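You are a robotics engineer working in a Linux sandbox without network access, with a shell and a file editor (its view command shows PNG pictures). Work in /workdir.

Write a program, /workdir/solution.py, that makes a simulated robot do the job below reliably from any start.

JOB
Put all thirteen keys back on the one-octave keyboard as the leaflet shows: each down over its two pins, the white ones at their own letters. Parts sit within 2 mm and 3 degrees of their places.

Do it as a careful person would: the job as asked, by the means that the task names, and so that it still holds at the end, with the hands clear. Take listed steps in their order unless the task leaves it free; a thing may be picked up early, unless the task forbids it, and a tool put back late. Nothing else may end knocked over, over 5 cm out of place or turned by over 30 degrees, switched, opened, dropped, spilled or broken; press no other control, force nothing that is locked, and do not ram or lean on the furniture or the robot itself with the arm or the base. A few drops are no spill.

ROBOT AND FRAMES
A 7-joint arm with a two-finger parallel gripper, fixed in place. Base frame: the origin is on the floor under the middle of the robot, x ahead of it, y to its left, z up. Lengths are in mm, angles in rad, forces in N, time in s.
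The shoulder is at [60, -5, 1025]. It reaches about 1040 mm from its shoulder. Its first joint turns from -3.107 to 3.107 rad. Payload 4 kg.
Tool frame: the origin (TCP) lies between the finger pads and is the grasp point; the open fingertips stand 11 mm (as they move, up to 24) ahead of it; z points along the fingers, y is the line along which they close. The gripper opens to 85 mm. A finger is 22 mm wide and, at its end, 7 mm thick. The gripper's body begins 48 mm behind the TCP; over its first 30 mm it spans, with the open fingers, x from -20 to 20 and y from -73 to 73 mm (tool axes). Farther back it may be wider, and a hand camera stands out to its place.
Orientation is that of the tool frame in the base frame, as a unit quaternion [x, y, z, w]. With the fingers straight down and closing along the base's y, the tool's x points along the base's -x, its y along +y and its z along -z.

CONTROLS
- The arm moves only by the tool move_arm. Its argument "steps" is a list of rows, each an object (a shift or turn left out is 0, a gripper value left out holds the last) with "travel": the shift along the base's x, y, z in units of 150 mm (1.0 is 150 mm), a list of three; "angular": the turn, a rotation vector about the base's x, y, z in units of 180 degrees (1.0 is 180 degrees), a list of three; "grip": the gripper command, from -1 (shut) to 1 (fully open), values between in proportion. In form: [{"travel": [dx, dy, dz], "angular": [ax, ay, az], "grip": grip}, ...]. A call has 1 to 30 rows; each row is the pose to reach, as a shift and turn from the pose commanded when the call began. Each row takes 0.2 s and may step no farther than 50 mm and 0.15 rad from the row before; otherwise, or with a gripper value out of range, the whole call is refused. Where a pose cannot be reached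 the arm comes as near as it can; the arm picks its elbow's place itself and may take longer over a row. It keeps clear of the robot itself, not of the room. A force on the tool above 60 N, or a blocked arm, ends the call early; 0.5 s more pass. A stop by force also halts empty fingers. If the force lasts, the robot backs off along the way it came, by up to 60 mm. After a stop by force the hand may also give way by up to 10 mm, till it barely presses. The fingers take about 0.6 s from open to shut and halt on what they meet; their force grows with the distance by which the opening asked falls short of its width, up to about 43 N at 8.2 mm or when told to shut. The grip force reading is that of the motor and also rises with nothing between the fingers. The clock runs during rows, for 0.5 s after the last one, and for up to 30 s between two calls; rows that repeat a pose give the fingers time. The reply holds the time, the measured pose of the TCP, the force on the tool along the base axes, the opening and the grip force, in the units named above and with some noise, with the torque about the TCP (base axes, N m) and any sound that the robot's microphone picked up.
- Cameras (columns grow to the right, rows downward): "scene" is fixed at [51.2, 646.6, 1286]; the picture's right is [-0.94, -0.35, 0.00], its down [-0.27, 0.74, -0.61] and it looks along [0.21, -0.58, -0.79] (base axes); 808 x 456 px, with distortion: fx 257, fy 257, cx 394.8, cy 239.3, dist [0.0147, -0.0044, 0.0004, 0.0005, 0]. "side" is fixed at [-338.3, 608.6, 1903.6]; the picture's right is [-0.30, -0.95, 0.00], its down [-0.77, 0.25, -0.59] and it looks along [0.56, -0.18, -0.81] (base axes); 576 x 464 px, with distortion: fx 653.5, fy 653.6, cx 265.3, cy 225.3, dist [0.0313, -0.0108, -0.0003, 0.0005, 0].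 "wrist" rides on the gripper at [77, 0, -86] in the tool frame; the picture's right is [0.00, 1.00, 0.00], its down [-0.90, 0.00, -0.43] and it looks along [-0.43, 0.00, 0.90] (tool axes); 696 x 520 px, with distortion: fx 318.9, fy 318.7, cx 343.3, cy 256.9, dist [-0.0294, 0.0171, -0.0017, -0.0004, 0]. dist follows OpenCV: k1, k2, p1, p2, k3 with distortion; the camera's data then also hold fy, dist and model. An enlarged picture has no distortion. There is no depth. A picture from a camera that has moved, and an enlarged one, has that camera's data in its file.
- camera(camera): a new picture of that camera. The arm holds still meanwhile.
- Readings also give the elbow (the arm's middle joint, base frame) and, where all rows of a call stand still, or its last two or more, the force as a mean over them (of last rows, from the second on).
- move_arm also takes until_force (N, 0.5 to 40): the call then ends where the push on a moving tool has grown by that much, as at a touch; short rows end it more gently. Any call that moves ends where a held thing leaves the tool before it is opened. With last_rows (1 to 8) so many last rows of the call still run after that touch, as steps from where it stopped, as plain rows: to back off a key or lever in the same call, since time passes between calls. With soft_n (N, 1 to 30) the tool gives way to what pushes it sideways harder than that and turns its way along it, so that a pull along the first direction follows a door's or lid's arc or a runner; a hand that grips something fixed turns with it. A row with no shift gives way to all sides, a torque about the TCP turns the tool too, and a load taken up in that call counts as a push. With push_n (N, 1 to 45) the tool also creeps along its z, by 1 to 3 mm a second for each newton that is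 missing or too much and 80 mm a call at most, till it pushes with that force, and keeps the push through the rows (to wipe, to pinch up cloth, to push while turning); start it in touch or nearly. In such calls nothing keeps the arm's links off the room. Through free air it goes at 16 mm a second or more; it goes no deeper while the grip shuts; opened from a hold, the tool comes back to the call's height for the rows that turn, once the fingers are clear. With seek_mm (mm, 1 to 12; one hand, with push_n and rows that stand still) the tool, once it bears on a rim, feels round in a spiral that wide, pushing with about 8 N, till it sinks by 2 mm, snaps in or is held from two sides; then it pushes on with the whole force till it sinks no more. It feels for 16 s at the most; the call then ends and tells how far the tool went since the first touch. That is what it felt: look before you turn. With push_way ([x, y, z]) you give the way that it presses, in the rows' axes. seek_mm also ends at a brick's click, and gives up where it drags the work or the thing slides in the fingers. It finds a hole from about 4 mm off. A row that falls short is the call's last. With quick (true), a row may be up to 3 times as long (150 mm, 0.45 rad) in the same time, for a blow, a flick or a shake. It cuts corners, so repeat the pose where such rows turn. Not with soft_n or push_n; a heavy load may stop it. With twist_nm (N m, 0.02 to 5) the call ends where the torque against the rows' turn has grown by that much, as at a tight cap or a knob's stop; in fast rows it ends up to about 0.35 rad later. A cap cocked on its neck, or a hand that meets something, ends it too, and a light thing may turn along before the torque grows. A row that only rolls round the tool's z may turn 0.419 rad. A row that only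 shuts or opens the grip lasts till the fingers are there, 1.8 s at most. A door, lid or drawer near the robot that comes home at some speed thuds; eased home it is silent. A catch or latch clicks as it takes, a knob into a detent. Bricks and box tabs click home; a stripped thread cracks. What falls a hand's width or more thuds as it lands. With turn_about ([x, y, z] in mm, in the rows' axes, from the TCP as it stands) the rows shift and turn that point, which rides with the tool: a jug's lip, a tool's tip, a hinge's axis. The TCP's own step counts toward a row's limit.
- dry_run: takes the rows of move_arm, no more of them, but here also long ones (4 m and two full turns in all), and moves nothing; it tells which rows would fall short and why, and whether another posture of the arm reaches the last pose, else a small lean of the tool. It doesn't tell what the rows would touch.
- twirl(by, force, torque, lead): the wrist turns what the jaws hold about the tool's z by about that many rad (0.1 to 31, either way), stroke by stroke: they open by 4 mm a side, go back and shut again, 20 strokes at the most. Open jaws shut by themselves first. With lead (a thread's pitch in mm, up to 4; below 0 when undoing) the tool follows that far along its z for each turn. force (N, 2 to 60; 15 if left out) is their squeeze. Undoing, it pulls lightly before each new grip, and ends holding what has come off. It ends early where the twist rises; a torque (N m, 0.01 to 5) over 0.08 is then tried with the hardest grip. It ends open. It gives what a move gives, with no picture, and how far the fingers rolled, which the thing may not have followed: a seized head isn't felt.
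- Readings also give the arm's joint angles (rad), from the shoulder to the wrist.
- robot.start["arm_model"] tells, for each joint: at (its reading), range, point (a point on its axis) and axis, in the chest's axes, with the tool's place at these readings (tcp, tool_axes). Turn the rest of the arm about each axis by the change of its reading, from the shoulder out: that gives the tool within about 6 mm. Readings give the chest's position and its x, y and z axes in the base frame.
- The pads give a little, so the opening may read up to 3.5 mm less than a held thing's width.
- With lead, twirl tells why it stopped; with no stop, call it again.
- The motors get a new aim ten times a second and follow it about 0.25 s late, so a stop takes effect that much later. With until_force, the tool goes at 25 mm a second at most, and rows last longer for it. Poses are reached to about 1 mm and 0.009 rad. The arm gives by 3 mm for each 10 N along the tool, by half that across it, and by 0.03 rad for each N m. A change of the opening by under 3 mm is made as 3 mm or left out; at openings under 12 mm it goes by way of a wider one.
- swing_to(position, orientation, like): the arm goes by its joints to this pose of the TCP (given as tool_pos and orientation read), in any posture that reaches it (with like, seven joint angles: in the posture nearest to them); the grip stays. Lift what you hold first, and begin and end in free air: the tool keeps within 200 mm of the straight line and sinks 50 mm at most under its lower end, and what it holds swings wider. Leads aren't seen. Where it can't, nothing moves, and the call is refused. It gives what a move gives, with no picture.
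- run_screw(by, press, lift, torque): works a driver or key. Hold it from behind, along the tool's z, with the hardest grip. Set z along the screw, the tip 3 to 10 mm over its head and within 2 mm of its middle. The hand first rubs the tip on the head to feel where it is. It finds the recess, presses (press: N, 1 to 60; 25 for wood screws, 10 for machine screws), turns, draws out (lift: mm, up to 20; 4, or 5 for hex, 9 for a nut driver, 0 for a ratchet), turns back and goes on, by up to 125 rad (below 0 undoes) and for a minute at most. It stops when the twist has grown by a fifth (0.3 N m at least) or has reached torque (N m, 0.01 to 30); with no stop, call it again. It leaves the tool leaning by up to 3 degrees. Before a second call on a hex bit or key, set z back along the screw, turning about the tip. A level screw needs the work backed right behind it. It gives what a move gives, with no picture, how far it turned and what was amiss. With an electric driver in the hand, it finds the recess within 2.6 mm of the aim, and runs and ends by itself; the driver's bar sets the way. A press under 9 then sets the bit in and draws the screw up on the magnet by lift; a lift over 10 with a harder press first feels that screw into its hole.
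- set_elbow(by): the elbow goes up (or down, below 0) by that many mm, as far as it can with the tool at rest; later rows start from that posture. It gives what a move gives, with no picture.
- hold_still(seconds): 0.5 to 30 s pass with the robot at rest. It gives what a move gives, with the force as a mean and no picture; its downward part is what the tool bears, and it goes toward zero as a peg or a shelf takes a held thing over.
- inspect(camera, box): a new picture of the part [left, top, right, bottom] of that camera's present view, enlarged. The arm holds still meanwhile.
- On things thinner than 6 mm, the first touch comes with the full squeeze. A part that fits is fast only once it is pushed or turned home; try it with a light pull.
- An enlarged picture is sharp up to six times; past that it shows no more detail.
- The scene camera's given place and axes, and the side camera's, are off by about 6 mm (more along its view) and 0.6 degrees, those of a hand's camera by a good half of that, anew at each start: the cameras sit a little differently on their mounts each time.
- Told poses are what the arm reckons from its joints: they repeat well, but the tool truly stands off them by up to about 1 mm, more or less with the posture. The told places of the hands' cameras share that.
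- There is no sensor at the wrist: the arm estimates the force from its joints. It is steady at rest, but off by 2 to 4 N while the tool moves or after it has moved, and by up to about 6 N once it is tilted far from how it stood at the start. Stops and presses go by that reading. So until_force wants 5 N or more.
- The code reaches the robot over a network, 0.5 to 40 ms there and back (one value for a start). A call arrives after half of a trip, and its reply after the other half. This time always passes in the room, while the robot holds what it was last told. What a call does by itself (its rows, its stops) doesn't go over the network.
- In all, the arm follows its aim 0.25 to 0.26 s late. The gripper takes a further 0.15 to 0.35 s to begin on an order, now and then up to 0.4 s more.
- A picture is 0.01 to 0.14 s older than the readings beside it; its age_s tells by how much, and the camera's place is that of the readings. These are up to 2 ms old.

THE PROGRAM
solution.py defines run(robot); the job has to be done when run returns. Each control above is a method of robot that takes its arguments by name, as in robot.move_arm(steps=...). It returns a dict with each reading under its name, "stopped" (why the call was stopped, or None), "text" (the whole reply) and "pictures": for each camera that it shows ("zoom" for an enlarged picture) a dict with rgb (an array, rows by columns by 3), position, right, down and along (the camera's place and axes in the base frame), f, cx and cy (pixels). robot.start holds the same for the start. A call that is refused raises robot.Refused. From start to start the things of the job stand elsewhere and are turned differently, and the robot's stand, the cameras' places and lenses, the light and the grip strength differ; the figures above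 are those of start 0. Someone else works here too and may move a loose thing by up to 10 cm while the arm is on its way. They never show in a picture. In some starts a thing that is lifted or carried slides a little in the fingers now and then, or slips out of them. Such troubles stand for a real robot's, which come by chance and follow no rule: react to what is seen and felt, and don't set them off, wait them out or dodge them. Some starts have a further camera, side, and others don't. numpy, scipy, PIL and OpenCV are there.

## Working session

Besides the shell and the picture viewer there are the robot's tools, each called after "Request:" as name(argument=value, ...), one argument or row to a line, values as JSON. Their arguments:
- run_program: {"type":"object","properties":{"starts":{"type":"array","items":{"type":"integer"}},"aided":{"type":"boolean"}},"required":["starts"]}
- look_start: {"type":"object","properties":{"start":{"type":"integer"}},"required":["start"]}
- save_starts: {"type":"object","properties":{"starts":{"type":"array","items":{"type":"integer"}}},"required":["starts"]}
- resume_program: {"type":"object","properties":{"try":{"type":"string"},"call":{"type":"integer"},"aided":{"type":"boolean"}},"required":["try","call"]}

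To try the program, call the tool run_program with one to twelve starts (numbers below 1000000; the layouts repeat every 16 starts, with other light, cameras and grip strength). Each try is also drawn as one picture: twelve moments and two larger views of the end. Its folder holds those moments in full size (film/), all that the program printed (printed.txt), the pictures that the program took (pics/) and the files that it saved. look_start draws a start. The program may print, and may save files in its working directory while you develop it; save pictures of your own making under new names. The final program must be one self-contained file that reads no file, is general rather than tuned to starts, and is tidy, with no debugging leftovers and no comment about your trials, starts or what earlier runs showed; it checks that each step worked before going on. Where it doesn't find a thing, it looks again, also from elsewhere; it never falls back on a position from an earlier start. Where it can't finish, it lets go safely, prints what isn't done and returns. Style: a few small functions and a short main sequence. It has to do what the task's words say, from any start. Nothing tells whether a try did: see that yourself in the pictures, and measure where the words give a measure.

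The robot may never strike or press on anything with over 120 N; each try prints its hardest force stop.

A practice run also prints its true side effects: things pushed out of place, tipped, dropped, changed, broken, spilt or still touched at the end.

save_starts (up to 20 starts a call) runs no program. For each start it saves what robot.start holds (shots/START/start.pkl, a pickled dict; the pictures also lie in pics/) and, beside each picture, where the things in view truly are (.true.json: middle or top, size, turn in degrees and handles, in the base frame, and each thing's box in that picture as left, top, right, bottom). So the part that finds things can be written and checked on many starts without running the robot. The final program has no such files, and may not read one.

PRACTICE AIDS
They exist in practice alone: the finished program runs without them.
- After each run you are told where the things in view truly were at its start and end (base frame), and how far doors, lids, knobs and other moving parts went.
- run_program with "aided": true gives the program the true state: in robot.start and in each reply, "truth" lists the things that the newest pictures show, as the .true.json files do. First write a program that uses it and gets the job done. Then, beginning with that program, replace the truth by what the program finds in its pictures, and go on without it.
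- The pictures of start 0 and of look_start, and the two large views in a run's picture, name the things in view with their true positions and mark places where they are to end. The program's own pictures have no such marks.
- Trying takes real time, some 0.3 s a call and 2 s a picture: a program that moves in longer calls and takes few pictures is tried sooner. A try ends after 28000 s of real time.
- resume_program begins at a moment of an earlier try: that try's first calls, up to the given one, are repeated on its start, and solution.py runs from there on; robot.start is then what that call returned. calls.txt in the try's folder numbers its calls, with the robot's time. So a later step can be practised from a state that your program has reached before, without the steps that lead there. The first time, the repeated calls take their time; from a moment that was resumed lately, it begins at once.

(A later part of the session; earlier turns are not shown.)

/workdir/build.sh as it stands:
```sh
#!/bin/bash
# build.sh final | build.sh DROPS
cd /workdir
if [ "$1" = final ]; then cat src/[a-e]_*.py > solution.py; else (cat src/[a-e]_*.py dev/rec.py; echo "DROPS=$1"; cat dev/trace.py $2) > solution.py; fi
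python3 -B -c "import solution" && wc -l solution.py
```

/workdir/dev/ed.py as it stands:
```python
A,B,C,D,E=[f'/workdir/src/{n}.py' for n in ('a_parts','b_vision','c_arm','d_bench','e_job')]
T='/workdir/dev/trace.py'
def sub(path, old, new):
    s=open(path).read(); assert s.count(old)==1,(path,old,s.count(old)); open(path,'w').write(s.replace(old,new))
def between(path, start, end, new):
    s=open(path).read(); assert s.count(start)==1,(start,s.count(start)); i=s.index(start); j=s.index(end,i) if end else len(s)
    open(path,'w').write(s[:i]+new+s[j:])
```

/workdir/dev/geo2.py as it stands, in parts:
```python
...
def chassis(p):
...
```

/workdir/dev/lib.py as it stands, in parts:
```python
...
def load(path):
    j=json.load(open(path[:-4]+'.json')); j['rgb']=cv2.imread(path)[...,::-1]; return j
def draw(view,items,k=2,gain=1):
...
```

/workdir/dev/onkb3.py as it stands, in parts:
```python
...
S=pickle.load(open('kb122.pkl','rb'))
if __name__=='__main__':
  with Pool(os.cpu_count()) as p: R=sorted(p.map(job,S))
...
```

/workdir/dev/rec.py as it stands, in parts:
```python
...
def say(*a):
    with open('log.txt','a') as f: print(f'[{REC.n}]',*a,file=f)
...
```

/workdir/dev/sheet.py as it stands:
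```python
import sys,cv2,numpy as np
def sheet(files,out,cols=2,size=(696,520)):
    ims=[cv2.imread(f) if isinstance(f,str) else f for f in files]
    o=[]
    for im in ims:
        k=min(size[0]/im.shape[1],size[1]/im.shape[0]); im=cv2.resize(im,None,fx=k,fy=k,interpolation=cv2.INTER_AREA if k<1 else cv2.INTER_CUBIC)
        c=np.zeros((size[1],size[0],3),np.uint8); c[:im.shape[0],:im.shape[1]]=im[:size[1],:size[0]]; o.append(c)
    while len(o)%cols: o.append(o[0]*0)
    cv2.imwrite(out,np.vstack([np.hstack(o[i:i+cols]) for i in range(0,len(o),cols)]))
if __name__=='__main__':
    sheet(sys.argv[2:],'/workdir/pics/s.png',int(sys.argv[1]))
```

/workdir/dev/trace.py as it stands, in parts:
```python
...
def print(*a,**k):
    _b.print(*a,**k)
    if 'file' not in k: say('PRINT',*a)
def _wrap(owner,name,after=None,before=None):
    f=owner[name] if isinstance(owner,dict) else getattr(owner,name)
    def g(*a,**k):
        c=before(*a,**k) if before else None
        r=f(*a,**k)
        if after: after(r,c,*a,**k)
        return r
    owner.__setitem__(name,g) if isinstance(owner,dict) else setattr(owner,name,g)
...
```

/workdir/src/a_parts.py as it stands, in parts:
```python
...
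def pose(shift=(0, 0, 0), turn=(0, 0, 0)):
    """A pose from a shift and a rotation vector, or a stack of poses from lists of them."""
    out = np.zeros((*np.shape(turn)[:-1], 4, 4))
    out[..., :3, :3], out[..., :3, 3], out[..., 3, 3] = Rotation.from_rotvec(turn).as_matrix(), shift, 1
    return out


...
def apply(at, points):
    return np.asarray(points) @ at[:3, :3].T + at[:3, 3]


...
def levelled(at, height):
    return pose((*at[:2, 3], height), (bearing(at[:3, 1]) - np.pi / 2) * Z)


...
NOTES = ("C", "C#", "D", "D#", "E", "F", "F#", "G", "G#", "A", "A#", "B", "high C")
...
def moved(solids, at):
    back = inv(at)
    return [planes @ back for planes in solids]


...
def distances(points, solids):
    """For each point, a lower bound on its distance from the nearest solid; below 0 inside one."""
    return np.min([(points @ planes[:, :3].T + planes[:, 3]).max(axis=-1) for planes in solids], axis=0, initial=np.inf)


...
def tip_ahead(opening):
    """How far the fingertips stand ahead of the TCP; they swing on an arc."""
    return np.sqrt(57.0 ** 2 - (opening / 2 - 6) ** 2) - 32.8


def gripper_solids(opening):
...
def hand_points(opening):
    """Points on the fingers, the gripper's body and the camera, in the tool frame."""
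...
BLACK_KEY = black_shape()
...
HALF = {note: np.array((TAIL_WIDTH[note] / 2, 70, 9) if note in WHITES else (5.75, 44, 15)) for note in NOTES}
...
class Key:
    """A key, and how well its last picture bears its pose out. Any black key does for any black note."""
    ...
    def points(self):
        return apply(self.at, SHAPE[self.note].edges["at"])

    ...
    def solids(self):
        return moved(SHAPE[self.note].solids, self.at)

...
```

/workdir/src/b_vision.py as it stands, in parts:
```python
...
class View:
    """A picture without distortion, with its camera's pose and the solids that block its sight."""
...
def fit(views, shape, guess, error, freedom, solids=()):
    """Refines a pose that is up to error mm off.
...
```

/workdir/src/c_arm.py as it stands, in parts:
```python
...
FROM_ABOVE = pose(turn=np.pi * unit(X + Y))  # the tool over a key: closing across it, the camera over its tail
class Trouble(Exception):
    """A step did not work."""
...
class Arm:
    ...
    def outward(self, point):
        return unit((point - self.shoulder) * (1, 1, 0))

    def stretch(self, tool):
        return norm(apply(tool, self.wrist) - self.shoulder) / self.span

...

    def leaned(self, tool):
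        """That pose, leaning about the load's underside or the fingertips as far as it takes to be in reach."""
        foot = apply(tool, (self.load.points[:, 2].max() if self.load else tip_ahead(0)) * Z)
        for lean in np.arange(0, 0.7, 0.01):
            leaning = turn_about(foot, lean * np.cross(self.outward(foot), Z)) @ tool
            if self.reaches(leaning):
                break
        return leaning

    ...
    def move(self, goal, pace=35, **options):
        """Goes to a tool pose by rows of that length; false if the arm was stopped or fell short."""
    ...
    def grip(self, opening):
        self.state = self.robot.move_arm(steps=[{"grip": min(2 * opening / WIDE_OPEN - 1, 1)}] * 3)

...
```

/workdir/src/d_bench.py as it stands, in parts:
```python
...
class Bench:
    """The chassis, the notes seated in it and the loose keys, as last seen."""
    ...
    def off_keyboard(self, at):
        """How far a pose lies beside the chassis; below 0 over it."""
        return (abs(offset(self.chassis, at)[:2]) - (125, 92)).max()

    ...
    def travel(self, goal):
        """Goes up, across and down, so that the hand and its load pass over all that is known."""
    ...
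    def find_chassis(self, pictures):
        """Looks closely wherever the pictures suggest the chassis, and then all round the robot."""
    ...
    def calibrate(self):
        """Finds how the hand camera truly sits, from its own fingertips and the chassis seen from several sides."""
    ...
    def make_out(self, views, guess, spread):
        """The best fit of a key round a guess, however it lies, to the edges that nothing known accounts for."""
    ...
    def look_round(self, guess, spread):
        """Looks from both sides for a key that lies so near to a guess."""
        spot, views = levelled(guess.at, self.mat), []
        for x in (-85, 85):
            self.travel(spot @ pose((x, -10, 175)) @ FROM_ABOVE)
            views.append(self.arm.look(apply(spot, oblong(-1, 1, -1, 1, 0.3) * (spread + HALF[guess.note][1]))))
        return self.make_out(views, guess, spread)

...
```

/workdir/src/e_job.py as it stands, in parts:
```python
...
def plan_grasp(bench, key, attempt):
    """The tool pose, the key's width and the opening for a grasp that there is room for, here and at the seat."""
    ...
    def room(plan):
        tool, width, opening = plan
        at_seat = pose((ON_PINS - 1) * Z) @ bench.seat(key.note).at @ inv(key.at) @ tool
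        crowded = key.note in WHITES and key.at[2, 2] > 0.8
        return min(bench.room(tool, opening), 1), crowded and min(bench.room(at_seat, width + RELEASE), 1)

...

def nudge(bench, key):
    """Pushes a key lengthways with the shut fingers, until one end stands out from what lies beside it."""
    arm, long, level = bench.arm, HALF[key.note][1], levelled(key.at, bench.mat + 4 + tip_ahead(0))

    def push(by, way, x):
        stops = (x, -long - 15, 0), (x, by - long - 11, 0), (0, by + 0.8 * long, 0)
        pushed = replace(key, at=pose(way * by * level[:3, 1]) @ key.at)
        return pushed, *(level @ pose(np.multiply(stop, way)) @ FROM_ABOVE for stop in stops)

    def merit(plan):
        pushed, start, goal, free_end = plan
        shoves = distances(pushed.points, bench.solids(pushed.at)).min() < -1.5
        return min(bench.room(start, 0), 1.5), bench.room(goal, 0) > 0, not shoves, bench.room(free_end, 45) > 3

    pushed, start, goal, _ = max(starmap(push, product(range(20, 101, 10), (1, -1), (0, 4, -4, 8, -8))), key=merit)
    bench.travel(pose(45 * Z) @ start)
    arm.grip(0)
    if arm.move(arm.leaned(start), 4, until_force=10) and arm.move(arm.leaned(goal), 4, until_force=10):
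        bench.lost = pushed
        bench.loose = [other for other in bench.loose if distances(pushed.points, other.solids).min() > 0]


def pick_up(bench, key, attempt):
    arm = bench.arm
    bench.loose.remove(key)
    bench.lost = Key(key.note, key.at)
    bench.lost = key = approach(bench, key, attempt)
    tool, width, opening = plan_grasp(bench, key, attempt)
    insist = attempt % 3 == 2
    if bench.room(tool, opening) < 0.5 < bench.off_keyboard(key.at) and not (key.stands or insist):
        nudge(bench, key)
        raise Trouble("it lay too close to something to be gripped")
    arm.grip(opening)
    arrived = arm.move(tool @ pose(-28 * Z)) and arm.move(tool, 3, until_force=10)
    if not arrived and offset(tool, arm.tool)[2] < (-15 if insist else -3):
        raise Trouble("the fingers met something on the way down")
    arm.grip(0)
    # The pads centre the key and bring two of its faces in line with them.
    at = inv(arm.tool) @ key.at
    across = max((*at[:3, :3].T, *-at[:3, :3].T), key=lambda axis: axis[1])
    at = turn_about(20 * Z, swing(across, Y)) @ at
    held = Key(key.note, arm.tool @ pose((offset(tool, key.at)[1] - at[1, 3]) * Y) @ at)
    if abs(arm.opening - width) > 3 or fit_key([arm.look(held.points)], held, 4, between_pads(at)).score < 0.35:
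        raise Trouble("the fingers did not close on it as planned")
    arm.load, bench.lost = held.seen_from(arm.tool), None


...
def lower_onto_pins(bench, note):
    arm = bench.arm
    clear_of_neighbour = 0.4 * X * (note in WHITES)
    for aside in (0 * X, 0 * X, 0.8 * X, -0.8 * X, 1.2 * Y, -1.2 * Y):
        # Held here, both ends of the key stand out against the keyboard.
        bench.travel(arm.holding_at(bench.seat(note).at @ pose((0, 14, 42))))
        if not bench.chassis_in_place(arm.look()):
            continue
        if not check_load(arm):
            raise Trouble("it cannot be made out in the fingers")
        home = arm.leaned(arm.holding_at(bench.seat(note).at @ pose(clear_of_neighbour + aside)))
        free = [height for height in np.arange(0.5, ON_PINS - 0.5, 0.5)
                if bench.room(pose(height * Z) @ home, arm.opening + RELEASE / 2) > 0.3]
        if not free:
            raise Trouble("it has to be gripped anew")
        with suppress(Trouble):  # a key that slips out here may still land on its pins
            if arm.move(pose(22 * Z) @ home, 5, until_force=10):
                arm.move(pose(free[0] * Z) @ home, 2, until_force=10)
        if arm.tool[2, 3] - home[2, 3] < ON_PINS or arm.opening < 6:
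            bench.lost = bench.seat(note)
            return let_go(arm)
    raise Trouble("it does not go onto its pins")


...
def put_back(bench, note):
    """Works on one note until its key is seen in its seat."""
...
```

```bash
cd /workdir; cat dev/trace.py; cat dev/tip.py
```

```text
# ---- development tracing and injected drops
import time as _time, builtins as _b
DEG=np.array([1,1,1,57.3,57.3,57.3])
def brief(at): return f"{at[:3,3].round(1)} yaw {np.degrees(wrap(bearing(at[:3,1])-np.pi/2)):.1f} pitch {np.degrees(np.arcsin(np.clip(at[2,1],-1,1))):.1f} roll {np.degrees(np.arctan2(-at[2,0],at[2,2])):.1f}"
def kb(k): return 'None' if k is None else f'{k.note} {k.score:.2f} {brief(k.at)}'+_err(k)
def _err(k):
    T=REC.truth
    if not T: return ''
    T=T['things'] if isinstance(T,dict) else T
    c=apply(k.at,((HEAD_X[k.note]-TAIL_X[k.note]) if k.note in WHITES else 0,0,0))
    return ' err %.0f'%min([norm(np.array(t['centre'])-c) for t in T if t['name'].startswith('white' if k.note in WHITES else 'black')]+[99])
def print(*a,**k):
    _b.print(*a,**k)
    if 'file' not in k: say('PRINT',*a)
def _wrap(owner,name,after=None,before=None):
    f=owner[name] if isinstance(owner,dict) else getattr(owner,name)
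    def g(*a,**k):
        c=before(*a,**k) if before else None
        r=f(*a,**k)
        if after: after(r,c,*a,**k)
        return r
    owner.__setitem__(name,g) if isinstance(owner,dict) else setattr(owner,name,g)
G=globals()
def _state(b): return dict(chassis=b.chassis,seated=list(b.seated),loose=[(k.note,k.at) for k in b.loose])
_wrap(Bench,'sight_chassis',lambda r,c,*a,**k: say('sight',round(r[1],2),brief(r[0])))
_wrap(Bench,'calibrate',lambda r,c,b: (say('mount',r,b.arm.camera.at[:3,3],brief(b.chassis)),REC.note(mount=b.arm.camera.at,chassis=b.chassis)))
_wrap(G,'least_squares',lambda r,c,*a,**k: say('rms',r.fun.std().round(2),r.x[3:6]*57.3))
def _rec(r,c,b,view,guesses):
    if view.f>340: say('  recognise',len(guesses),kb(r)); REC.note(note=r.note,seen=r.at,state=_state(b),guess=guesses[0].at)
_wrap(Bench,'recognise',_rec)
_wrap(Bench,'add',lambda r,c,b,k: say('add',kb(k)))
_wrap(Bench,'scan',None,lambda b,*a,**k: REC.note(state=_state(b)))
def _hunt(r,c,b,g,spread):
    spot=g.at
    say('ROUND',spread,kb(r),f'{_time.process_time()-c:.0f}s')
    REC.note(note=r.note,seen=r.at,round=(spot,spread),state=_state(b))
_wrap(Bench,'look_round',_hunt,lambda *a: _time.process_time())
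_wrap(Arm,'unwind',lambda r,c,a: say('UNWIND',np.array(c),np.array(a.state['joint angles'])),lambda a: a.state['joint angles'])
_wrap(Bench,'chassis_in_place',lambda r,c,b,v: say(' chassis',r,round(LAST['fit'][1],2),offset(c,b.chassis)*DEG),lambda b,v: b.chassis)
LAST={}
_wrap(G,'fit',lambda r,c,*a,**k: LAST.update(fit=r))
def _fk(r,c,views,guess,*a,**k):
    LAST.update(key=r,guess=guess)
_wrap(G,'fit_key',_fk)
_wrap(G,'approach',lambda r,c,b,k,a: say('hover',kb(r)))
_wrap(G,'pick_up',lambda r,c,b,k,a: (say('picked',b.arm.opening,b.arm.state['finger_force'],round(LAST['key'].score,2),offset(LAST['guess'].at,LAST['key'].at)*DEG),REC.note(note=k.note,seen=LAST['key'].at)))
_wrap(G,'check_load',lambda r,c,arm: (say('held',arm.load.note,r,round(arm.load.score,2),offset(c,arm.load.at)*DEG),REC.note(note=arm.load.note,seen=arm.tool@arm.load.at,held=c)),lambda arm: arm.load.at)
_wrap(G,'look_at_seat',lambda r,c,b,n: (say('placed',n,*map(bool,r),round(LAST['key'].score,2),offset(LAST['guess'].at,LAST['key'].at)*DEG),REC.note(note=n,seen=LAST['key'].at,state=_state(b),seatcheck=1)))
_wrap(G,'press_home',lambda r,c,b,n: say('PRESS',n,r))
_wrap(G,'set_down',lambda r,c,b: say('SETDOWN',kb(b.loose[-1]),np.array(b.arm.state['joint angles'])))
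_wrap(G,'let_go',None,lambda arm: arm.load and say(' let go',brief(arm.tool@arm.load.at)))
if DROPS:
    _lower=lower_onto_pins; _done=[]; MAXDROPS=1; TMIN=.1
    def lower_onto_pins(bench,note):
        arm=bench.arm; rng=np.random.default_rng(int(abs(arm.tool[:3,3].sum())*10))
        if _done.count(note)<MAXDROPS and rng.random()<DROPS:
            _done.append(note); t=min(rng.uniform(TMIN,1.1),1); goal=arm.leaned(arm.holding_at(bench.seat(note).at@pose((0,14,42))))
            arm.move(arm.leaned(pose((goal[2,3]-arm.aim[2,3])*Z)@arm.aim))
            path=arm.path(goal,35)[:28]; k=max(int(t*len(path))-1,0)
            rows=[{"travel":((at[:3,3]-arm.aim[:3,3])/150).tolist(),"angular":(arm.aim[:3,:3]@offset(arm.aim,at)[3:]/np.pi).tolist()} for at in path[:k+3]]
            rows[k]['grip']=-.2
            say('INJECT',note,round(t,2)); arm.state=arm.robot.move_arm(steps=rows+[dict(rows[-1],grip=-.2)]*2) if len(rows)<29 else arm.robot.move_arm(steps=rows)
            arm.aim,arm.readings=arm.tool,1; bench.lost,arm.load=Key(note,arm.tool@arm.load.at),None
            raise Trouble('injected drop')
        _done.append(note)
        return _lower(bench,note)
_wrap(G,'nudge',lambda r,c,b,k: say('NUDGE',k.note,offset(b.chassis,c)[[0,1,5]]*[1,1,57.3],'by',offset(c,b.lost.at)[:2]),lambda b,k:k.at)

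# injected tipping: let the key go rolled on its side
_lower2=lower_onto_pins; _tipped=[]
def lower_onto_pins(bench,note):
    arm=bench.arm; rng=np.random.default_rng(int(abs(arm.tool[:3,3].sum())*10))
    key=arm.tool@arm.load.at
    goals=[pose(65*Z)@turn_about(key[:3,3],s*1.05*key[:3,1])@arm.aim for s in rng.permutation([1,-1])]
    goals=[g for g in goals if arm.at_ease(g)]
    if note in _tipped or rng.random()>.7 or not goals:
        _tipped.append(note); return _lower2(bench,note)
    _tipped.append(note)
    arm.move(pose(65*Z)@arm.aim); arm.move(goals[0]); say('INJECT',note,0.0)
    bench.lost,arm.load=Key(note,key),None
    raise Trouble('injected drop')
```

```bash
cd /workdir; cat runs/039_start20025/pics/007_zoom.json | tr -d ' \n' | head -c 700; echo; cat runs/039_start20025/pics/000_wrist.json | tr -d ' \n'| head -c 700; echo; cat dev/rum.py | head -60; ls -la dev/rounds.pkl; nproc
```

```text
{"position":[484.0,401.0,1130.5],"right":[0.6962,-0.7179,-0.0038],"down":[-0.7024,-0.6822,0.203],"along":[-0.1485,-0.1386,-0.9792],"f":313.1,"cx":343.0,"cy":254.3,"age_s":0.018}
{"position":[420.0,170.1,1127.4],"right":[0.0009,1.0,-0.0003],"down":[0.9031,-0.0006,0.4293],"along":[0.4293,-0.0007,-0.9031],"f":318.9,"cx":343.3,"cy":256.9,"fy":318.7,"dist":[-0.0294,0.0171,-0.0017,-0.0004,0],"model":"radial","age_s":0.018}
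def edge_gaps(view, known=()):
    """For each of twelve directions, how many pixels lie between a pixel and the nearest edge that runs that way."""
    light = np.log(view.rgb + 25) * 125
    dx, dy = cv2.Sobel(light, -1, 1, 0), cv2.Sobel(light, -1, 0, 1)
    edges = cv2.Canny(dx.astype(np.int16), dy.astype(np.int16), LO, HI, L2gradient=True) > 0
    normal = np.angle(((dx + 1j * dy) ** 2).sum(axis=2)) / 2
    if known:
        e = known.edges
        e = e[view.shows(e["at"], known.solids)]
        pts = e["at"][:, None] + np.arange(-5, 5.1, 0.5)[:, None] * e["along"][:, None]
        px = view.pixels(pts)
        way = np.repeat(bearing((px[:, -1] - px[:, 0]).T), px.shape[1])
        rows, cols = np.nonzero(edges)
        k = 4
        tree = cKDTree(np.c_[px.reshape(-1, 2) / (view.f / 319), k * np.cos(2 * way), k * np.sin(2 * way)])
        n = normal[rows, cols]
        edges[rows, cols] = tree.query(np.c_[np.c_[cols, rows] / (view.f / 319), -k * np.cos(2 * n), -k * np.sin(2 * n)])[0] > ER
    return np.array([cv2.distanceTransform(np.uint8(~edges | (abs(np.cos(normal - way)) > 0.26)), cv2.DIST_L2, 3)
                     for way in np.arange(12) * np.pi / 12]), edges
LO,HI=30,70; ER=2.5
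from scipy.spatial import cKDTree
def rough_support(view, gaps, edges, poses, blur):
    seen = (inv(view.at) @ poses).astype(np.float32)
    (x, y, z), (u, v, w) = (np.moveaxis(seen[:, :3] @ np.c_[edges[f], [k] * len(edges)].T.astype(np.float32), 1, 0) for f, k in (("at", 1), ("along", 0)))
    eye = -np.einsum("nij,ni->nj", seen[:, :3, :3], seen[:, :3, 3])
    facing = np.any([eye @ face.T > (face * edges["at"]).sum(axis=1) + 20 for face in edges["faces"].swapaxes(0, 1)], axis=0)
    way = np.rint(np.arctan2(v * z - y * w, u * z - x * w) * (12 / np.pi)).astype(int) % 12
    columns, rows = ((c / z * view.f + view.centre[i] + 0.5).clip(0, view.size[i] - 1).astype(int) for i, c in enumerate((x, y)))
    near = 1 / (1 + np.square(gaps[way, rows, columns] * z / (view.f * blur)))
    return (near * facing).sum(axis=1) / (facing.sum(axis=1) + 3)

def poses_of(shifts, turns):
    out = np.tile(np.eye(4), (len(shifts), 1, 1))
    out[:, :3, :3], out[:, :3, 3] = turns.as_matrix(), shifts
    return out

def rummage(views, note, spot, spread, solids, known, N=100000, rng=CHANCE):
    gaps = [edge_gaps(view,known)[0] for view in views]
    spine = np.array([(0, y * HALF[note][1], 0, 1) for y in (-0.8, 0, 0.8)])
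    def room(poses):
        return distances((spine @ poses.swapaxes(1, 2))[..., :3].reshape(-1,3), solids).reshape(-1,3).min(axis=1)
    def merit(poses, blur, step):
        edges = SHAPE[note].edges[::step]
        return np.prod([rough_support(v, g, edges, poses, blur) for v, g in zip(views, gaps)], axis=0) * (room(poses) > 1)
    poses = spot @ poses_of(rng.uniform((-spread, -spread, 0), (spread, spread, 60), (N, 3)),
                            Rotation.from_euler("ZXY", rng.uniform(-1, 1, (N, 3)) ** (1, 3, 1) * (np.pi, 0.6, np.pi)))
    poses = poses[abs(room(poses) - 10) < 9]
    merits = merit(poses, 3, 8)
    for count, blur, rounds, step in SCHED:
        poses = poses[merits.argsort()[::-1][:count]]
        merits = merit(poses, blur, step)
        for _ in range(rounds):
            n = len(poses)
            moves = rng.normal(0, (1, 4, 1, 0.03, 0.2, 0.03), (n, 6)) * blur * rng.uniform(0, 1, (n, 1))
            jump = rng.random(n) < 0.4
            trial = poses @ poses_of(moves[:, :3], Rotation.from_rotvec(moves[:, 3:]) * Rotation.from_euler("ZY", rng.integers(0, 4, (n, 2)) * (np.pi, np.pi / 2) * jump[:, None]))
            m = merit(trial, blur, step)
            better = m > merits
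            poses[better], merits[better] = trial[better], m[better]
    o = merits.argsort()[::-1]
-rw-r--r-- 1 agent agent 214457332 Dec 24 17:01 dev/rounds.pkl
2
```

Request:
save_starts(
  starts=[20025],
)

```text
shots/20025: start.pkl, pics/000_scene.true.json, pics/000_wrist.true.json, pics/000_side.true.json
```

```bash
cd /workdir; grep -l rounds.pkl dev/*.py; for f in $(grep -l rounds.pkl dev/*.py | head -3); do echo "--- $f"; head -40 $f | cut -c1-220; done; cat dev/base.py | head -40
```

```text
dev/t_k4.py
dev/t_k5.py
--- dev/t_k4.py
from lib import *
ims=[]; cases=[]
for d in sorted(glob.glob('/workdir/runs/02[16]*')):
    run=d.split('/')[-1]; S=shots(run)
    for i,s in enumerate(S):
        if 'round' in s:
            cases.append(dict(run=run,call=s['call'],note=s['note'],state=s['state'],shots=S[i-1:i+1],round=s['round'],seen=s['seen'],truth=s['truth']))
            if s['note'] in WHITES or s['round'][1]>30: continue
            b=benchof(s); V=[viewof(q) for q in S[i-1:i+1]]; g=Key(s['note'],s['seen']); sol=b.solids(g.at)
            k=fit_key(V,g,1,TUMBLED,sol)
            print(run[-4:],s['call'],'fit',[round(float(fit([v],SHAPE[g.note],g.at,1,(.01,)*3+(1e-4,)*3,sol)[1]),2) for v in V],'thru %.2f'%seen_through(k,keyboard_shape(*b.seated),b.chassis),'in %.1f'%distances(k.points
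            if (run[-4:],s['call']) in (('7139',303),('7139',734),('7139',431)): 
                for v in V: v.rgb=255*(v.rgb/255)**.6
                ims.append([draw(v,[(SHAPE[g.note],g.at)],1) for v in V])
pickle.dump(cases,open('rounds.pkl','wb'))
sheet([i[j] for j in (0,1) for i in ims],'/workdir/pics/s.png',3,(600,450))
--- dev/t_k5.py
from lib import *
import lib
for a in sys.argv[1:]: exec(a)
C=pickle.load(open('rounds.pkl','rb'))
for c in C:
    b=benchof(c); note=c['note']; views=[viewof(s) for s in c['shots']]
    T=c['truth']; T=T['things'] if isinstance(T,dict) else (T or [])
    T=[t for t in T if t['name'].startswith('white' if note in WHITES else 'black')]
    mid=((HEAD_X[note]-TAIL_X[note]) if note in WHITES else 0,0,0)
    t0=time.time(); k=b.make_out(views,note,*c['round'])
    t=min(T,key=lambda t:norm(apply(k.at,mid)-t['centre']),default=None)
    print(c['run'][-4:],c['call'],note,c['round'][1],f'{k.score:.2f} e {norm(apply(k.at,mid)-t["centre"]) if t else -1:.0f} tilt {np.degrees(np.arccos(k.at[2,2])):.0f}/{t and t.get("tilt")} {time.time()-t0:.0f}s',flush=T
import numpy as np, cv2, pickle
from scipy.spatial.transform import Rotation as Rot
np.set_printoptions(precision=2,suppress=True,linewidth=200)

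def down(yaw,lean=0):
    """tool pointing down; camera side (tool x) points along yaw"""
    c,s=np.cos(yaw),np.sin(yaw)
    return np.array([[c,s,0],[s,-c,0],[0,0,-1.]])@Rot.from_rotvec([0,lean,0]).as_matrix()
def wrap(a): return (a+np.pi)%(2*np.pi)-np.pi
class Arm:
    def __init__(s,robot):
        s.r=robot; s.last=robot.start; s.log=[]
    @property
    def p(s): return np.array(s.last['tool_pos'],float)
    @property
    def R(s): return Rot.from_quat(s.last['orientation']).as_matrix()
    def go(s,p,R=None,grip=None,step=45,hold=0,**kw):
        R0=s.R; p0=s.p
        R=R0 if R is None else R
        p=np.array(p,float); d=p-p0
        az=lambda q: np.arctan2(q[1],q[0]-60)
        dy=wrap(np.arctan2(R[1,1],R[0,1])-np.arctan2(R0[1,1],R0[0,1]))
        j=s.last['joint angles'][6]+dy-wrap(az(p)-az(p0))
        if abs(j)>3.25: dy-=2*np.pi*np.sign(j)
        rest=(Rot.from_rotvec([0,0,-dy])*Rot.from_matrix(R@R0.T)).as_rotvec()
        n=max(1,int(np.ceil(max(np.linalg.norm(d)/step,(abs(dy)+np.linalg.norm(rest))/0.14))))
        path=[(d*k/n,Rot.from_rotvec([0,0,dy*k/n])*Rot.from_rotvec(rest*k/n)) for k in list(range(n+1))+[n]*hold]
        for i in range(0,len(path)-1,20):
            b,B=path[i]
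            rows=[dict(travel=list((q-b)/150),angular=list((Q*B.inv()).as_rotvec()/np.pi)) for q,Q in path[i+1:i+21]]
            if grip is not None:
                for r in rows: r['grip']=grip/42.5-1
            s.last=s.r.move_arm(steps=rows,**kw)
            if s.last['stopped']: break
        return s.last
    def say(s,tag=''):
        l=s.last; print(tag,l['clock'],l['tool_pos'],l['orientation'],'F',l['ft_force'],l['moment'],'w',l['gripper_width'],l['finger_force'],l['joint angles'],l['stopped'])
    def shot(s,tag,box=(0,0,696,520),cam='wrist'):
        r=s.r.inspect(camera=cam,box=[int(b) for b in box]); z=r['pictures']['zoom']
        s.log.append(dict(z,tag=tag,tool_p=s.p,tool_R=s.R,width=s.last['gripper_width'],truth=r.get('truth'),joints=s.last['joint angles']))
```

```bash
cd /workdir/dev; grep -n -A7 -E "^def (benchof|viewof|draw|sheet)" lib.py | cut -c1-200; head -8 lib.py; cat > replay.py <<'E'
from lib import *
import json,types
R='/workdir/runs/039_start20025'
start=pickle.load(open('/workdir/shots/20025/start.pkl','rb'))
ins=[int(c.split()[0]) for c in open(R+'/calls.txt') if c.split()[-1]=='inspect']
files=dict(zip(ins,sorted(glob.glob(R+'/pics/*_zoom.png'),key=lambda p:int(p.split('/')[-1].split('_')[0]))))
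arm=Arm(types.SimpleNamespace(start=start)); told=arm.camera.at.copy()
def at_call(c):
    p=json.load(open(files[c][:-3]+'json')); p['rgb']=cv2.imread(files[c])[...,::-1]
    tool=View(p).at@inv(told)
    arm.state=dict(start,tool_pos=tool[:3,3],orientation=Rotation.from_matrix(tool[:3,:3]).as_quat())
    return View(p,tool@arm.camera.at,moved(gripper_solids(85),tool))
it=iter(ins); arm.look=lambda *a: at_call(next(it)); arm.move=lambda *a,**k: True
b=Bench(arm); b.travel=lambda *a: None
b.find_chassis(start['pictures'].values()); ok=b.calibrate()
b.seated=[n for n in NOTES if n!='A#']
def kb(k): return f'{k.score:.2f} {k.at[:3,3].round()} up {k.at[2,:3].round(2)}'
if __name__=='__main__':
    print(ok,b.chassis[:3,3])
    i=ins.index(391); V=[at_call(c) for c in ins[i:i+2]]
    g=b.make_out([at_call(369),at_call(372)],Key('C#',pose((275,775,750))),25); print('before',kb(g))
    for _ in range(3): k=b.make_out(V,g,130); print(kb(k))
    t=b.make_out(V,Key('C#',pose((288,850,746))),10); print('true',kb(t))
    sheet([draw(v,[(BLACK_KEY,k.at),(BLACK_KEY,t.at)],1) for v in V],'/workdir/pics/s.png',2,(640,480))
E
python3 replay.py
```

```text
8:def draw(view,items,k=2,gain=1):
9-    im=cv2.resize((view.rgb[...,::-1]*gain).clip(0,255).astype(np.uint8),None,fx=k,fy=k,interpolation=cv2.INTER_CUBIC)
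10-    for it in items:
11-        shape,at=it[:2]; e=shape.edges; eye=apply(inv(at),view.at[:3,3]); s=unit(eye-e['at'])
12-        P=apply(at,e['at']+unit(np.cross(e['along'],s))*e['radius'][:,None])
13-        ok=view.shows(P,moved(shape.solids,at)+list(it[3] if len(it)>3 else []))&((e['faces']*s[:,None]).sum(2)>0.03).any(1)
14-        for u in view.pixels(P[ok]): cv2.circle(im,tuple(((u*k+(k-1)/2)*16).astype(int)),8*k,(255,0,255),-1,cv2.LINE_AA,4)
15-        if len(it)>2: cv2.putText(im,it[2],tuple((view.pixels(at[:3,3])*k).astype(int)),0,.35*k,(0,255,255),1,cv2.LINE_AA)
--
38:def viewof(s): return View(s['pic'],s['tool']@s['mount'],moved(gripper_solids(s['w']),s['tool']))
39-def recal(S):
40-    ch=S[8]['ch']; M0=S[1]['mount']; sights=[]; own=[]
41-    for s in S[1:6]:
42-        v=viewof(s)
43-        rough,_=fit([v],OUTLINE,slide_onto(v,OUTLINE,ch),8,LEVEL)
44-        at,sc=fit([v],MARKS,slide_onto(v,MARKS,rough),3,(20,20,20,.1,.1,.1))
45-        sights.append((s['tool'],inv(v.at)@at)); own.append(View(s['pic'],M0))
--
57:def benchof(s):
58-    b=Bench.__new__(Bench); st=s['state']; b.chassis=st['chassis']; b.seated=st['seated']; b.loose=[Key(n,a) for n,a in st['loose']]; return b
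import glob,json,pickle,sys,time
exec(''.join(open(f).read() for f in sorted(glob.glob('/workdir/src/[a-y]_*.py'))))
sys.path[:0]=['/workdir','/workdir/dev']
from sheet import sheet
np.set_printoptions(precision=2,suppress=True,linewidth=200)
def load(path):
    j=json.load(open(path[:-4]+'.json')); j['rgb']=cv2.imread(path)[...,::-1]; return j
def draw(view,items,k=2,gain=1):
True [482.04 413.64 745.84]
before 0.76 [289. 779. 751.] up [ 0.99  0.09 -0.08]
0.79 [289. 849. 746.] up [ 1.    0.01 -0.02]
0.78 [289. 849. 746.] up [ 1.    0.01 -0.04]
0.79 [289. 849. 746.] up [ 1.    0.01 -0.05]
true 0.78 [289. 849. 746.] up [ 1.    0.01 -0.04]
```

View /workdir/pics/s.png

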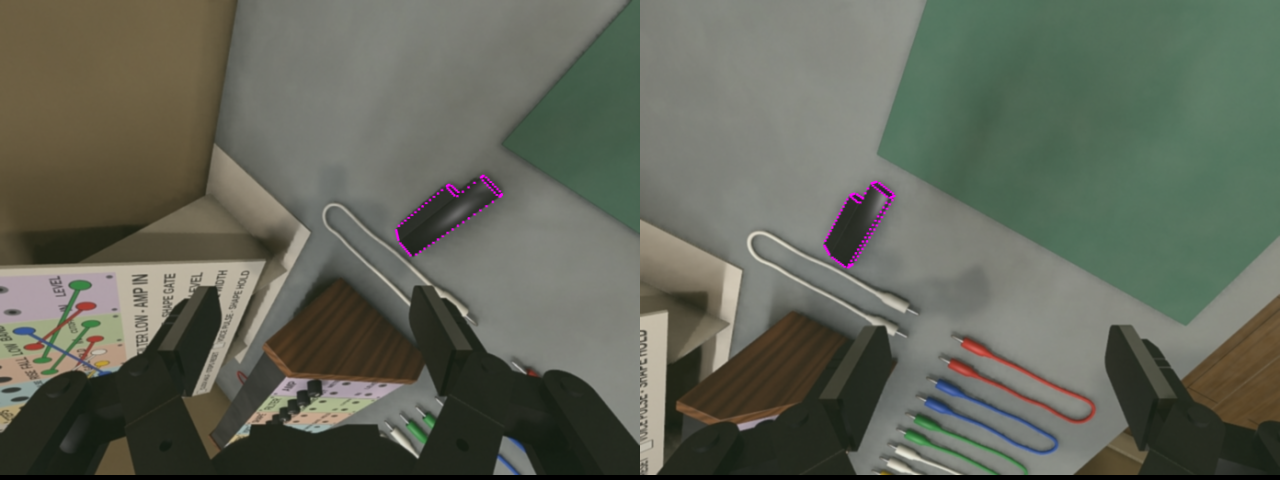

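```bash
cd /workdir/dev; sed -n 391,425p ../runs/039_start20025/calls.txt | awk '{printf "%s:%s:%s ",$1,$2,substr($4,1,4)}'; echo; cat > t.py <<'E'
from replay import *
i=ins.index(391); print(ins[i:i+8]); V=[at_call(c) for c in ins[i:i+2]]
t=b.make_out(V,Key('C#',pose((288,850,746))),10)
W=[at_call(c) for c in ins[i+2:i+4]]
for _ in range(4):
    k=b.make_out(W,t,25); print(kb(k),[round(float(fit([v],BLACK_KEY,k.at,1,(.01,)*3+(1e-4,)*3)[1]),2) for v in W])
print([v.at[:3,3].round() for v in W])
for x in (-85,85): print(arm.stretch(levelled(t.at,b.mat)@pose((x,-10,175))@FROM_ABOVE))
g=plan_grasp(b,t,1)[0]; print(g,arm.stretch(g),arm.stretch(g@pose(-50*Z)))
sheet([draw(v,[(BLACK_KEY,t.at)],1) for v in W],'/workdir/pics/s.png',2,(560,420))
E
python3 t.py
```

```text
391:510.1:insp 392:511.9:move 393:512.9:hold 394:512.9:insp 395:520.8:move 396:522.2:move 397:523.8:move 398:527.1:move 399:533.0:swin 400:537.8:move 401:539.3:move 402:542.6:move 403:548.4:swin 404:552.1:move 405:553.1:hold 406:553.2:insp 407:555.0:move 408:556.0:hold 409:556.1:insp 410:566.2:move 411:567.2:hold 412:567.3:insp 413:568.0:insp 414:568.1:insp 415:569.9:move 416:570.9:hold 417:571.0:insp 418:571.9:insp 419:572.0:insp 420:572.0:insp 421:572.1:insp 422:575.9:move 423:576.9:hold 424:577.0:insp 425:578.0:insp 
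[391, 394, 406, 409, 412, 413, 414, 417]
-0.90 [323. 846. 837.] up [-0.11  0.99  0.06] [0.0, 0.0]
-0.90 [367. 781. 765.] up [-0.25 -0.08 -0.97] [0.0, 0.0]
-0.90 [323. 844. 845.] up [-0.12  0.99  0.09] [0.0, 0.0]
-0.90 [327. 841. 832.] up [-0.13  0.98  0.18] [0.0, 0.0]
[array([ 595.,  410., 1013.]), array([ 461.,  304., 1013.])]
1.3320553065271223
1.1599731534844748
[[  0.6   -0.79   0.11 306.93]
 [ -0.75  -0.51   0.42 810.35]
 [ -0.28  -0.33  -0.9  768.56]
 [  0.     0.     0.     1.  ]] 0.9791843985073769 0.9540404352896553
```

View /workdir/pics/s.png

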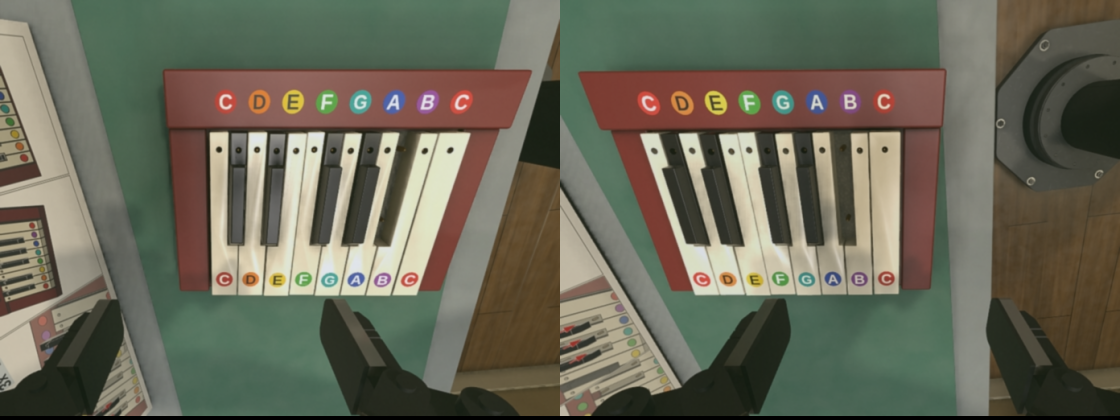

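```bash
cd /workdir; cat > /tmp/e.py <<'EOF'
exec(open('/workdir/dev/ed.py').read())
sub(C,'''    def leaned(self, tool):
        """That pose, leaning about the load's underside or the fingertips as far as it takes to be in reach."""
        foot = apply(tool, (self.load.points[:, 2].max() if self.load else tip_ahead(0)) * Z)
''','''    def leaned(self, tool, foot=None):
        """That pose, leaning until it is in reach: about a given point, the load's underside or the fingertips."""
        if foot is None:
            foot = apply(tool, (self.load.points[:, 2].max() if self.load else tip_ahead(0)) * Z)
''')
sub(D,'''            self.travel(spot @ pose((x, -10, 175)) @ FROM_ABOVE)
''','''            self.travel(self.arm.leaned(spot @ pose((x, -10, 175)) @ FROM_ABOVE, spot[:3, 3]))
''')
sub(D,'''                with suppress(Trouble):
                    key = self.look_round(Key(notes[0], spot), 130)
                    if key.score > 0.25:
                        key = self.look_round(key, 25)
                    (self.add if key.score > 0.58 else doubtful.append)(key)
''','''                key = Key(notes[0], spot)
                with suppress(Trouble):
                    key = self.look_round(key, 130)
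                    if key.score > 0.25:
                        key = self.look_round(key, 25)
                (self.add if key.score > 0.58 else doubtful.append)(key)
''')
between(E,'def nudge(bench, key):','def pick_up(','''def push(bench, pushed, start, goal):
    """Sets the shut fingers down beside a key and moves them on, until it lies as the pushed one does."""
    arm = bench.arm
    bench.travel(pose(45 * Z) @ start)
    arm.grip(0)
    for tool in map(arm.leaned, (start, goal)):
        lift = max(bench.mat + 2 - apply(tool, hand_points(0))[:, 2].min(), 0)
        if not arm.move(pose(lift * Z) @ tool, 4, until_force=10):
            return
    bench.lost = pushed
    bench.loose = [other for other in bench.loose if distances(pushed.points, other.solids).min() > 0]


def push_clear(bench, key):
    """Pushes a key lengthways, until one end stands out from what lies beside it."""
    long, level = HALF[key.note][1], levelled(key.at, bench.mat + 4 + tip_ahead(0))

    def plan_push(by, way, x):
        stops = (x, -long - 15, 0), (x, by - long - 11, 0), (0, by + 0.8 * long, 0)
        pushed = replace(key, at=pose(way * by * level[:3, 1]) @ key.at)
        return pushed, *(level @ pose(np.multiply(stop, way)) @ FROM_ABOVE for stop in stops)

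    def merit(plan):
        pushed, start, goal, free_end = plan
        shoves = distances(pushed.points, bench.solids(pushed.at)).min() < -1.5
        return min(bench.room(start, 0), 1.5), bench.room(goal, 0) > 0, not shoves, bench.room(free_end, 45) > 3

    plans = starmap(plan_push, product(range(20, 101, 10), (1, -1), (0, 4, -4, 8, -8)))
    push(bench, *max(plans, key=merit)[:3])


def push_nearer(bench, key):
    """Pushes a key sideways toward the robot."""
    level = levelled(key.at, bench.mat + tip_ahead(0))
    inward = -level[:3, 0] * np.sign(level[:3, 0] @ bench.arm.outward(level[:3, 3]))
    start, goal = (pose(by * inward) @ level @ FROM_ABOVE for by in (-36, 18))
    push(bench, replace(key, at=pose(45 * inward) @ key.at), start, goal)


''')
sub(E,'''    if bench.room(tool, opening) < 0.5 < bench.off_keyboard(key.at) and not (key.stands or insist):
        nudge(bench, key)
        raise Trouble("it lay too close to something to be gripped")
''','''    if bench.off_keyboard(key.at) > 0.5 and not (key.stands or insist):
        # A hand that has to lean sets one finger higher than the other.
        if width * np.median(abs(tool[:3, 1] @ key.at[:3, :3])) > 0.42 * np.ptp(key.points[:, 2]):
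            push_nearer(bench, key)
            raise Trouble("it lay too far off to be gripped")
        if bench.room(tool, opening) < 0.5:
            push_clear(bench, key)
            raise Trouble("it lay too close to something to be gripped")
''')
sub(T,"_wrap(G,'nudge',","_wrap(G,'push_nearer',lambda r,c,b,k: say('NEARER',kb(k),b.arm.tool[:3,3],b.arm.state['stopped']))\n_wrap(G,'push_clear',")
EOF
python3 /tmp/e.py; grep -n -B3 -A3 "^def pick_up" src/e_job.py
cd dev; cat > t.py <<'E'
from replay import *
pickle.dump(dict(mount=arm.camera.at,chassis=b.chassis),open('cal20025.pkl','wb'))
E
python3 t.py; cat > res25.py <<'E'

def _run(robot):
    now=robot.start; robot.start=_pickle.load(open('/workdir/shots/20025/start.pkl','rb')); c=_pickle.load(open('/workdir/dev/cal20025.pkl','rb'))
    arm=Arm(robot); arm.camera.at=c['mount']; arm.state=robot.hold_still(seconds=.5); arm.aim=arm.tool
    b=Bench(arm); b.chassis=c['chassis']; b.seated=[n for n in NOTES if n!='A#']; b.lost=Key('A#',pose((289,779,751)))
    for x,y,n in ((666,164,'C'),(206,624,'C'),(379,662,'C#'),(718,322,'C#')): b.footprints.extend(Key(n,pose((x,y,755),-np.pi/4*Z)).points)
    put_back(b,'A#'); print(b.to_do)
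E
cd ..; ./build.sh 0 dev/res25.py
```

```text
113-    push(bench, replace(key, at=pose(45 * inward) @ key.at), start, goal)
114-
115-
116:def pick_up(bench, key, attempt):
117-    arm = bench.arm
118-    bench.loose.remove(key)
119-    bench.lost = Key(key.note, key.at)
1422 solution.py
```

Request:
resume_program(
  try="039_start20025",
  call=379,
  aided=true,
)

```text
start 20025: the program ran to its end; ended at 851 s after 238 calls; force stops 0; side effects: none; picture: runs/041_start20025/film.png
truly, at the start (base frame, mm): keyboard chassis middle [482.0, 414.0, 764.0], turned -142.0 degrees; white key middle [593.0, 238.0, 755.0], turned -45.0 degrees; white key middle [280.0, 550.0, 755.0], turned -45.0 degrees; white key middle [666.0, 164.0, 755.0], turned -45.0 degrees; white key middle [206.0, 624.0, 755.0], turned -45.0 degrees; white key middle [317.0, 513.0, 755.0], turned -45.0 degrees; white key middle [629.0, 201.0, 755.0], turned -45.0 degrees; white key middle [243.0, 587.0, 755.0], turned -45.0 degrees; white key middle [556.0, 274.0, 755.0], turned -45.0 degrees; black key middle [289.0, 739.0, 761.0], turned -86.0 degrees; black key middle [379.0, 662.0, 761.0], turned -45.0 degrees; black key middle [421.0, 619.0, 761.0], turned -45.0 degrees; black key middle [672.0, 368.0, 761.0], turned -45.0 degrees; black key middle [718.0, 322.0, 761.0], turned -45.0 degrees; work mat middle [482.0, 440.0, 743.0], turned -45.0 degrees
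truly, at the end (base frame, mm): keyboard chassis middle [482.0, 414.0, 764.0], turned -142.0 degrees; white key middle [536.0, 478.0, 775.0], turned -142.0 degrees; white key middle [517.0, 464.0, 775.0], turned -142.0 degrees; white key middle [498.0, 450.0, 775.0], turned -142.0 degrees; white key middle [480.0, 435.0, 775.0], turned -142.0 degrees; white key middle [461.0, 421.0, 775.0], turned -142.0 degrees; white key middle [443.0, 406.0, 775.0], turned -142.0 degrees; white key middle [424.0, 392.0, 775.0], turned -142.0 degrees; white key middle [405.0, 377.0, 775.0], turned -142.0 degrees; black key middle [447.0, 376.0, 781.0], turned -142.0 degrees; black key middle [468.0, 393.0, 781.0], turned -142.0 degrees; black key middle [522.0, 435.0, 781.0], turned -142.0 degrees; black key middle [544.0, 452.0, 781.0], turned -142.0 degrees; black key middle [489.0, 410.0, 781.0], turned -142.0 degrees; work mat middle [482.0, 440.0, 743.0], turned -45.0 degrees; leaflet middle [656.0, 672.0, 873.0], turned -45.0 degrees
A#: it lay too far off to be gripped
A#: it lay too far off to be gripped
A#: it is no longer where it was seen
A#: the fingers did not close on it as planned
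A#: the fingers did not close on it as planned
A#: the fingers did not close on it as planned
A#: the fingers did not close on it as planned
[]
```

```bash
cd /workdir; d=$(ls -d runs/* | tail -1); echo $d; grep -v recognise $d/log.txt | cut -c1-170 | head -50
```

```text
runs/041_start20025
[16] ROUND 130 C# 0.93 [288.1 849.8 745. ] yaw -144.4 pitch 0.8 roll -92.5 err 1 6s
[22] ROUND 25 C# 0.90 [287.5 850.6 744.8] yaw -144.3 pitch -0.1 roll -90.5 err 1 6s
[22] add C# 0.90 [287.5 850.6 744.8] yaw -144.3 pitch -0.1 roll -90.5 err 1
[26] hover C# 0.92 [287.6 850.6 745.4] yaw -144.3 pitch -0.1 roll -89.9 err 1
[32] NEARER C# 0.92 [287.6 850.6 745.4] yaw -144.3 pitch -0.1 roll -89.9 err 33 [270.8 829.6 775.5] None
[32] PRINT A#: it lay too far off to be gripped
[35] add C# 0.92 [251.1 824.3 745.4] yaw -144.3 pitch -0.1 roll -89.9 err 8
[45] hover C# 0.94 [255.8 829.2 746.1] yaw -155.3 pitch 0.0 roll -90.4 err 1
[51] NEARER C# 0.94 [255.8 829.2 746.1] yaw -155.3 pitch 0.0 roll -90.4 err 23 [237.2 813.1 777.6] None
[51] PRINT A#: it lay too far off to be gripped
[54] add C# 0.94 [215.  810.4 746.1] yaw -155.3 pitch 0.0 roll -90.4 err 19
[59] PRINT A#: it is no longer where it was seen
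[76] ROUND 130 C# 0.75 [232.3 815.  745.5] yaw -176.2 pitch 0.1 roll -91.3 err 1 6s
[82] ROUND 25 C# 0.93 [232.5 815.7 744.9] yaw -176.1 pitch 0.0 roll -90.9 err 1 7s
[82] add C# 0.93 [232.5 815.7 744.9] yaw -176.1 pitch 0.0 roll -90.9 err 1
[86] hover C# 0.95 [232.7 815.8 745.1] yaw -176.1 pitch -0.3 roll -90.3 err 1
[90] PRINT A#: the fingers did not close on it as planned
[93] add C# 0.95 [232.7 815.8 745.1] yaw -176.1 pitch -0.3 roll -90.3 err 4
[98] hover C# 0.98 [236.3 816.6 745.9] yaw -174.4 pitch 0.0 roll -90.2 err 1
[102] PRINT A#: the fingers did not close on it as planned
[105] add C# 0.98 [236.3 816.6 745.9] yaw -174.4 pitch 0.0 roll -90.2 err 5
[115] hover C# 0.98 [240.2 817.6 745.6] yaw -172.7 pitch -0.0 roll -90.2 err 1
[119] PRINT A#: the fingers did not close on it as planned
[122] add C# 0.98 [240.2 817.6 745.6] yaw -172.7 pitch -0.0 roll -90.2 err 5
[132] hover C# 0.98 [244.1 818.3 745.9] yaw -171.2 pitch -0.1 roll -90.0 err 1
[136] PRINT A#: the fingers did not close on it as planned
[139] add C# 0.98 [244.1 818.3 745.9] yaw -171.2 pitch -0.1 roll -90.0 err 5
[149] hover C# 0.97 [248.7 819.2 746.5] yaw -170.4 pitch 0.2 roll -90.7 err 1
[155] picked 30.8 27.0 0.53 [-2.51 -2.38 -0.09  0.11 -0.05 -0.1 ]
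[160] held C# True 0.51 [-2.56 -2.06 -0.15  0.09 -0.03 -0.24]
[161]  let go [575.7 178.4 751.3] yaw 164.5 pitch -0.2 roll -89.9
[166] SETDOWN C# 0.00 [575.7 178.4 751.3] yaw 164.5 pitch -0.2 roll -89.9 err 2 [ 0.05  0.7  -0.04  1.72 -0.46  0.66 -1.57]
[171] hover C# 0.94 [574.3 176.4 752.7] yaw 165.6 pitch 0.4 roll -90.7 err 1
[177] picked 30.0 26.9 0.97 [-0.88 -0.57  0.05 -0.11  0.05  0.31]
[183] held C# True 0.99 [-1.21 -0.86 -0.04 -0.06  0.04 -0.36]
[184]  let go [295.7 632.9 789.7] yaw 24.3 pitch 89.9 roll -94.8
[189] SETDOWN C# 0.00 [295.7 632.9 789.7] yaw 24.3 pitch 89.9 roll -94.8 err 1 [ 0.5   0.93 -0.59  1.66 -0.7   0.34 -1.4 ]
[195] hover C# 0.95 [295.5 632.  790.3] yaw -150.9 pitch 89.7 roll 82.1 err 1
[201] picked 11.6 26.6 0.84 [-0.09 -0.33 -0.68  0.58  0.03  0.3 ]
[207] held C# True 0.83 [-0.38 -0.06 -0.12  0.93 -0.02  0.19]
[208]  let go [651.2 295.6 761.5] yaw 167.9 pitch 0.2 roll 0.2
[213] SETDOWN C# 0.00 [651.2 295.6 761.5] yaw 167.9 pitch 0.2 roll 0.2 err 1 [-0.43  1.19 -0.94  1.52  0.13  0.47  1.29]
[218] hover C# 0.96 [650.3 296.6 760.9] yaw 168.2 pitch -0.0 roll -0.0 err 1
[224] picked 11.6 26.7 0.7 [0.08 0.25 0.54 0.23 0.04 0.06]
[228]  chassis True 1.0 [ 0.5  -0.61  0.    0.    0.    0.  ]
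[229] held C# True 0.8 [0.13 1.83 2.3  1.49 0.06 0.04]
[231]  let go [447.2 375.1 787.5] yaw -141.9 pitch 0.3 roll -0.1
[237]  chassis True 0.95 [-0.18  0.03  0.    0.    0.    0.07]
[238] placed A# True True 0.95 [ 0.15  0.28  0.25  0.18  0.34 -0.2 ]
[238] PRINT []
```

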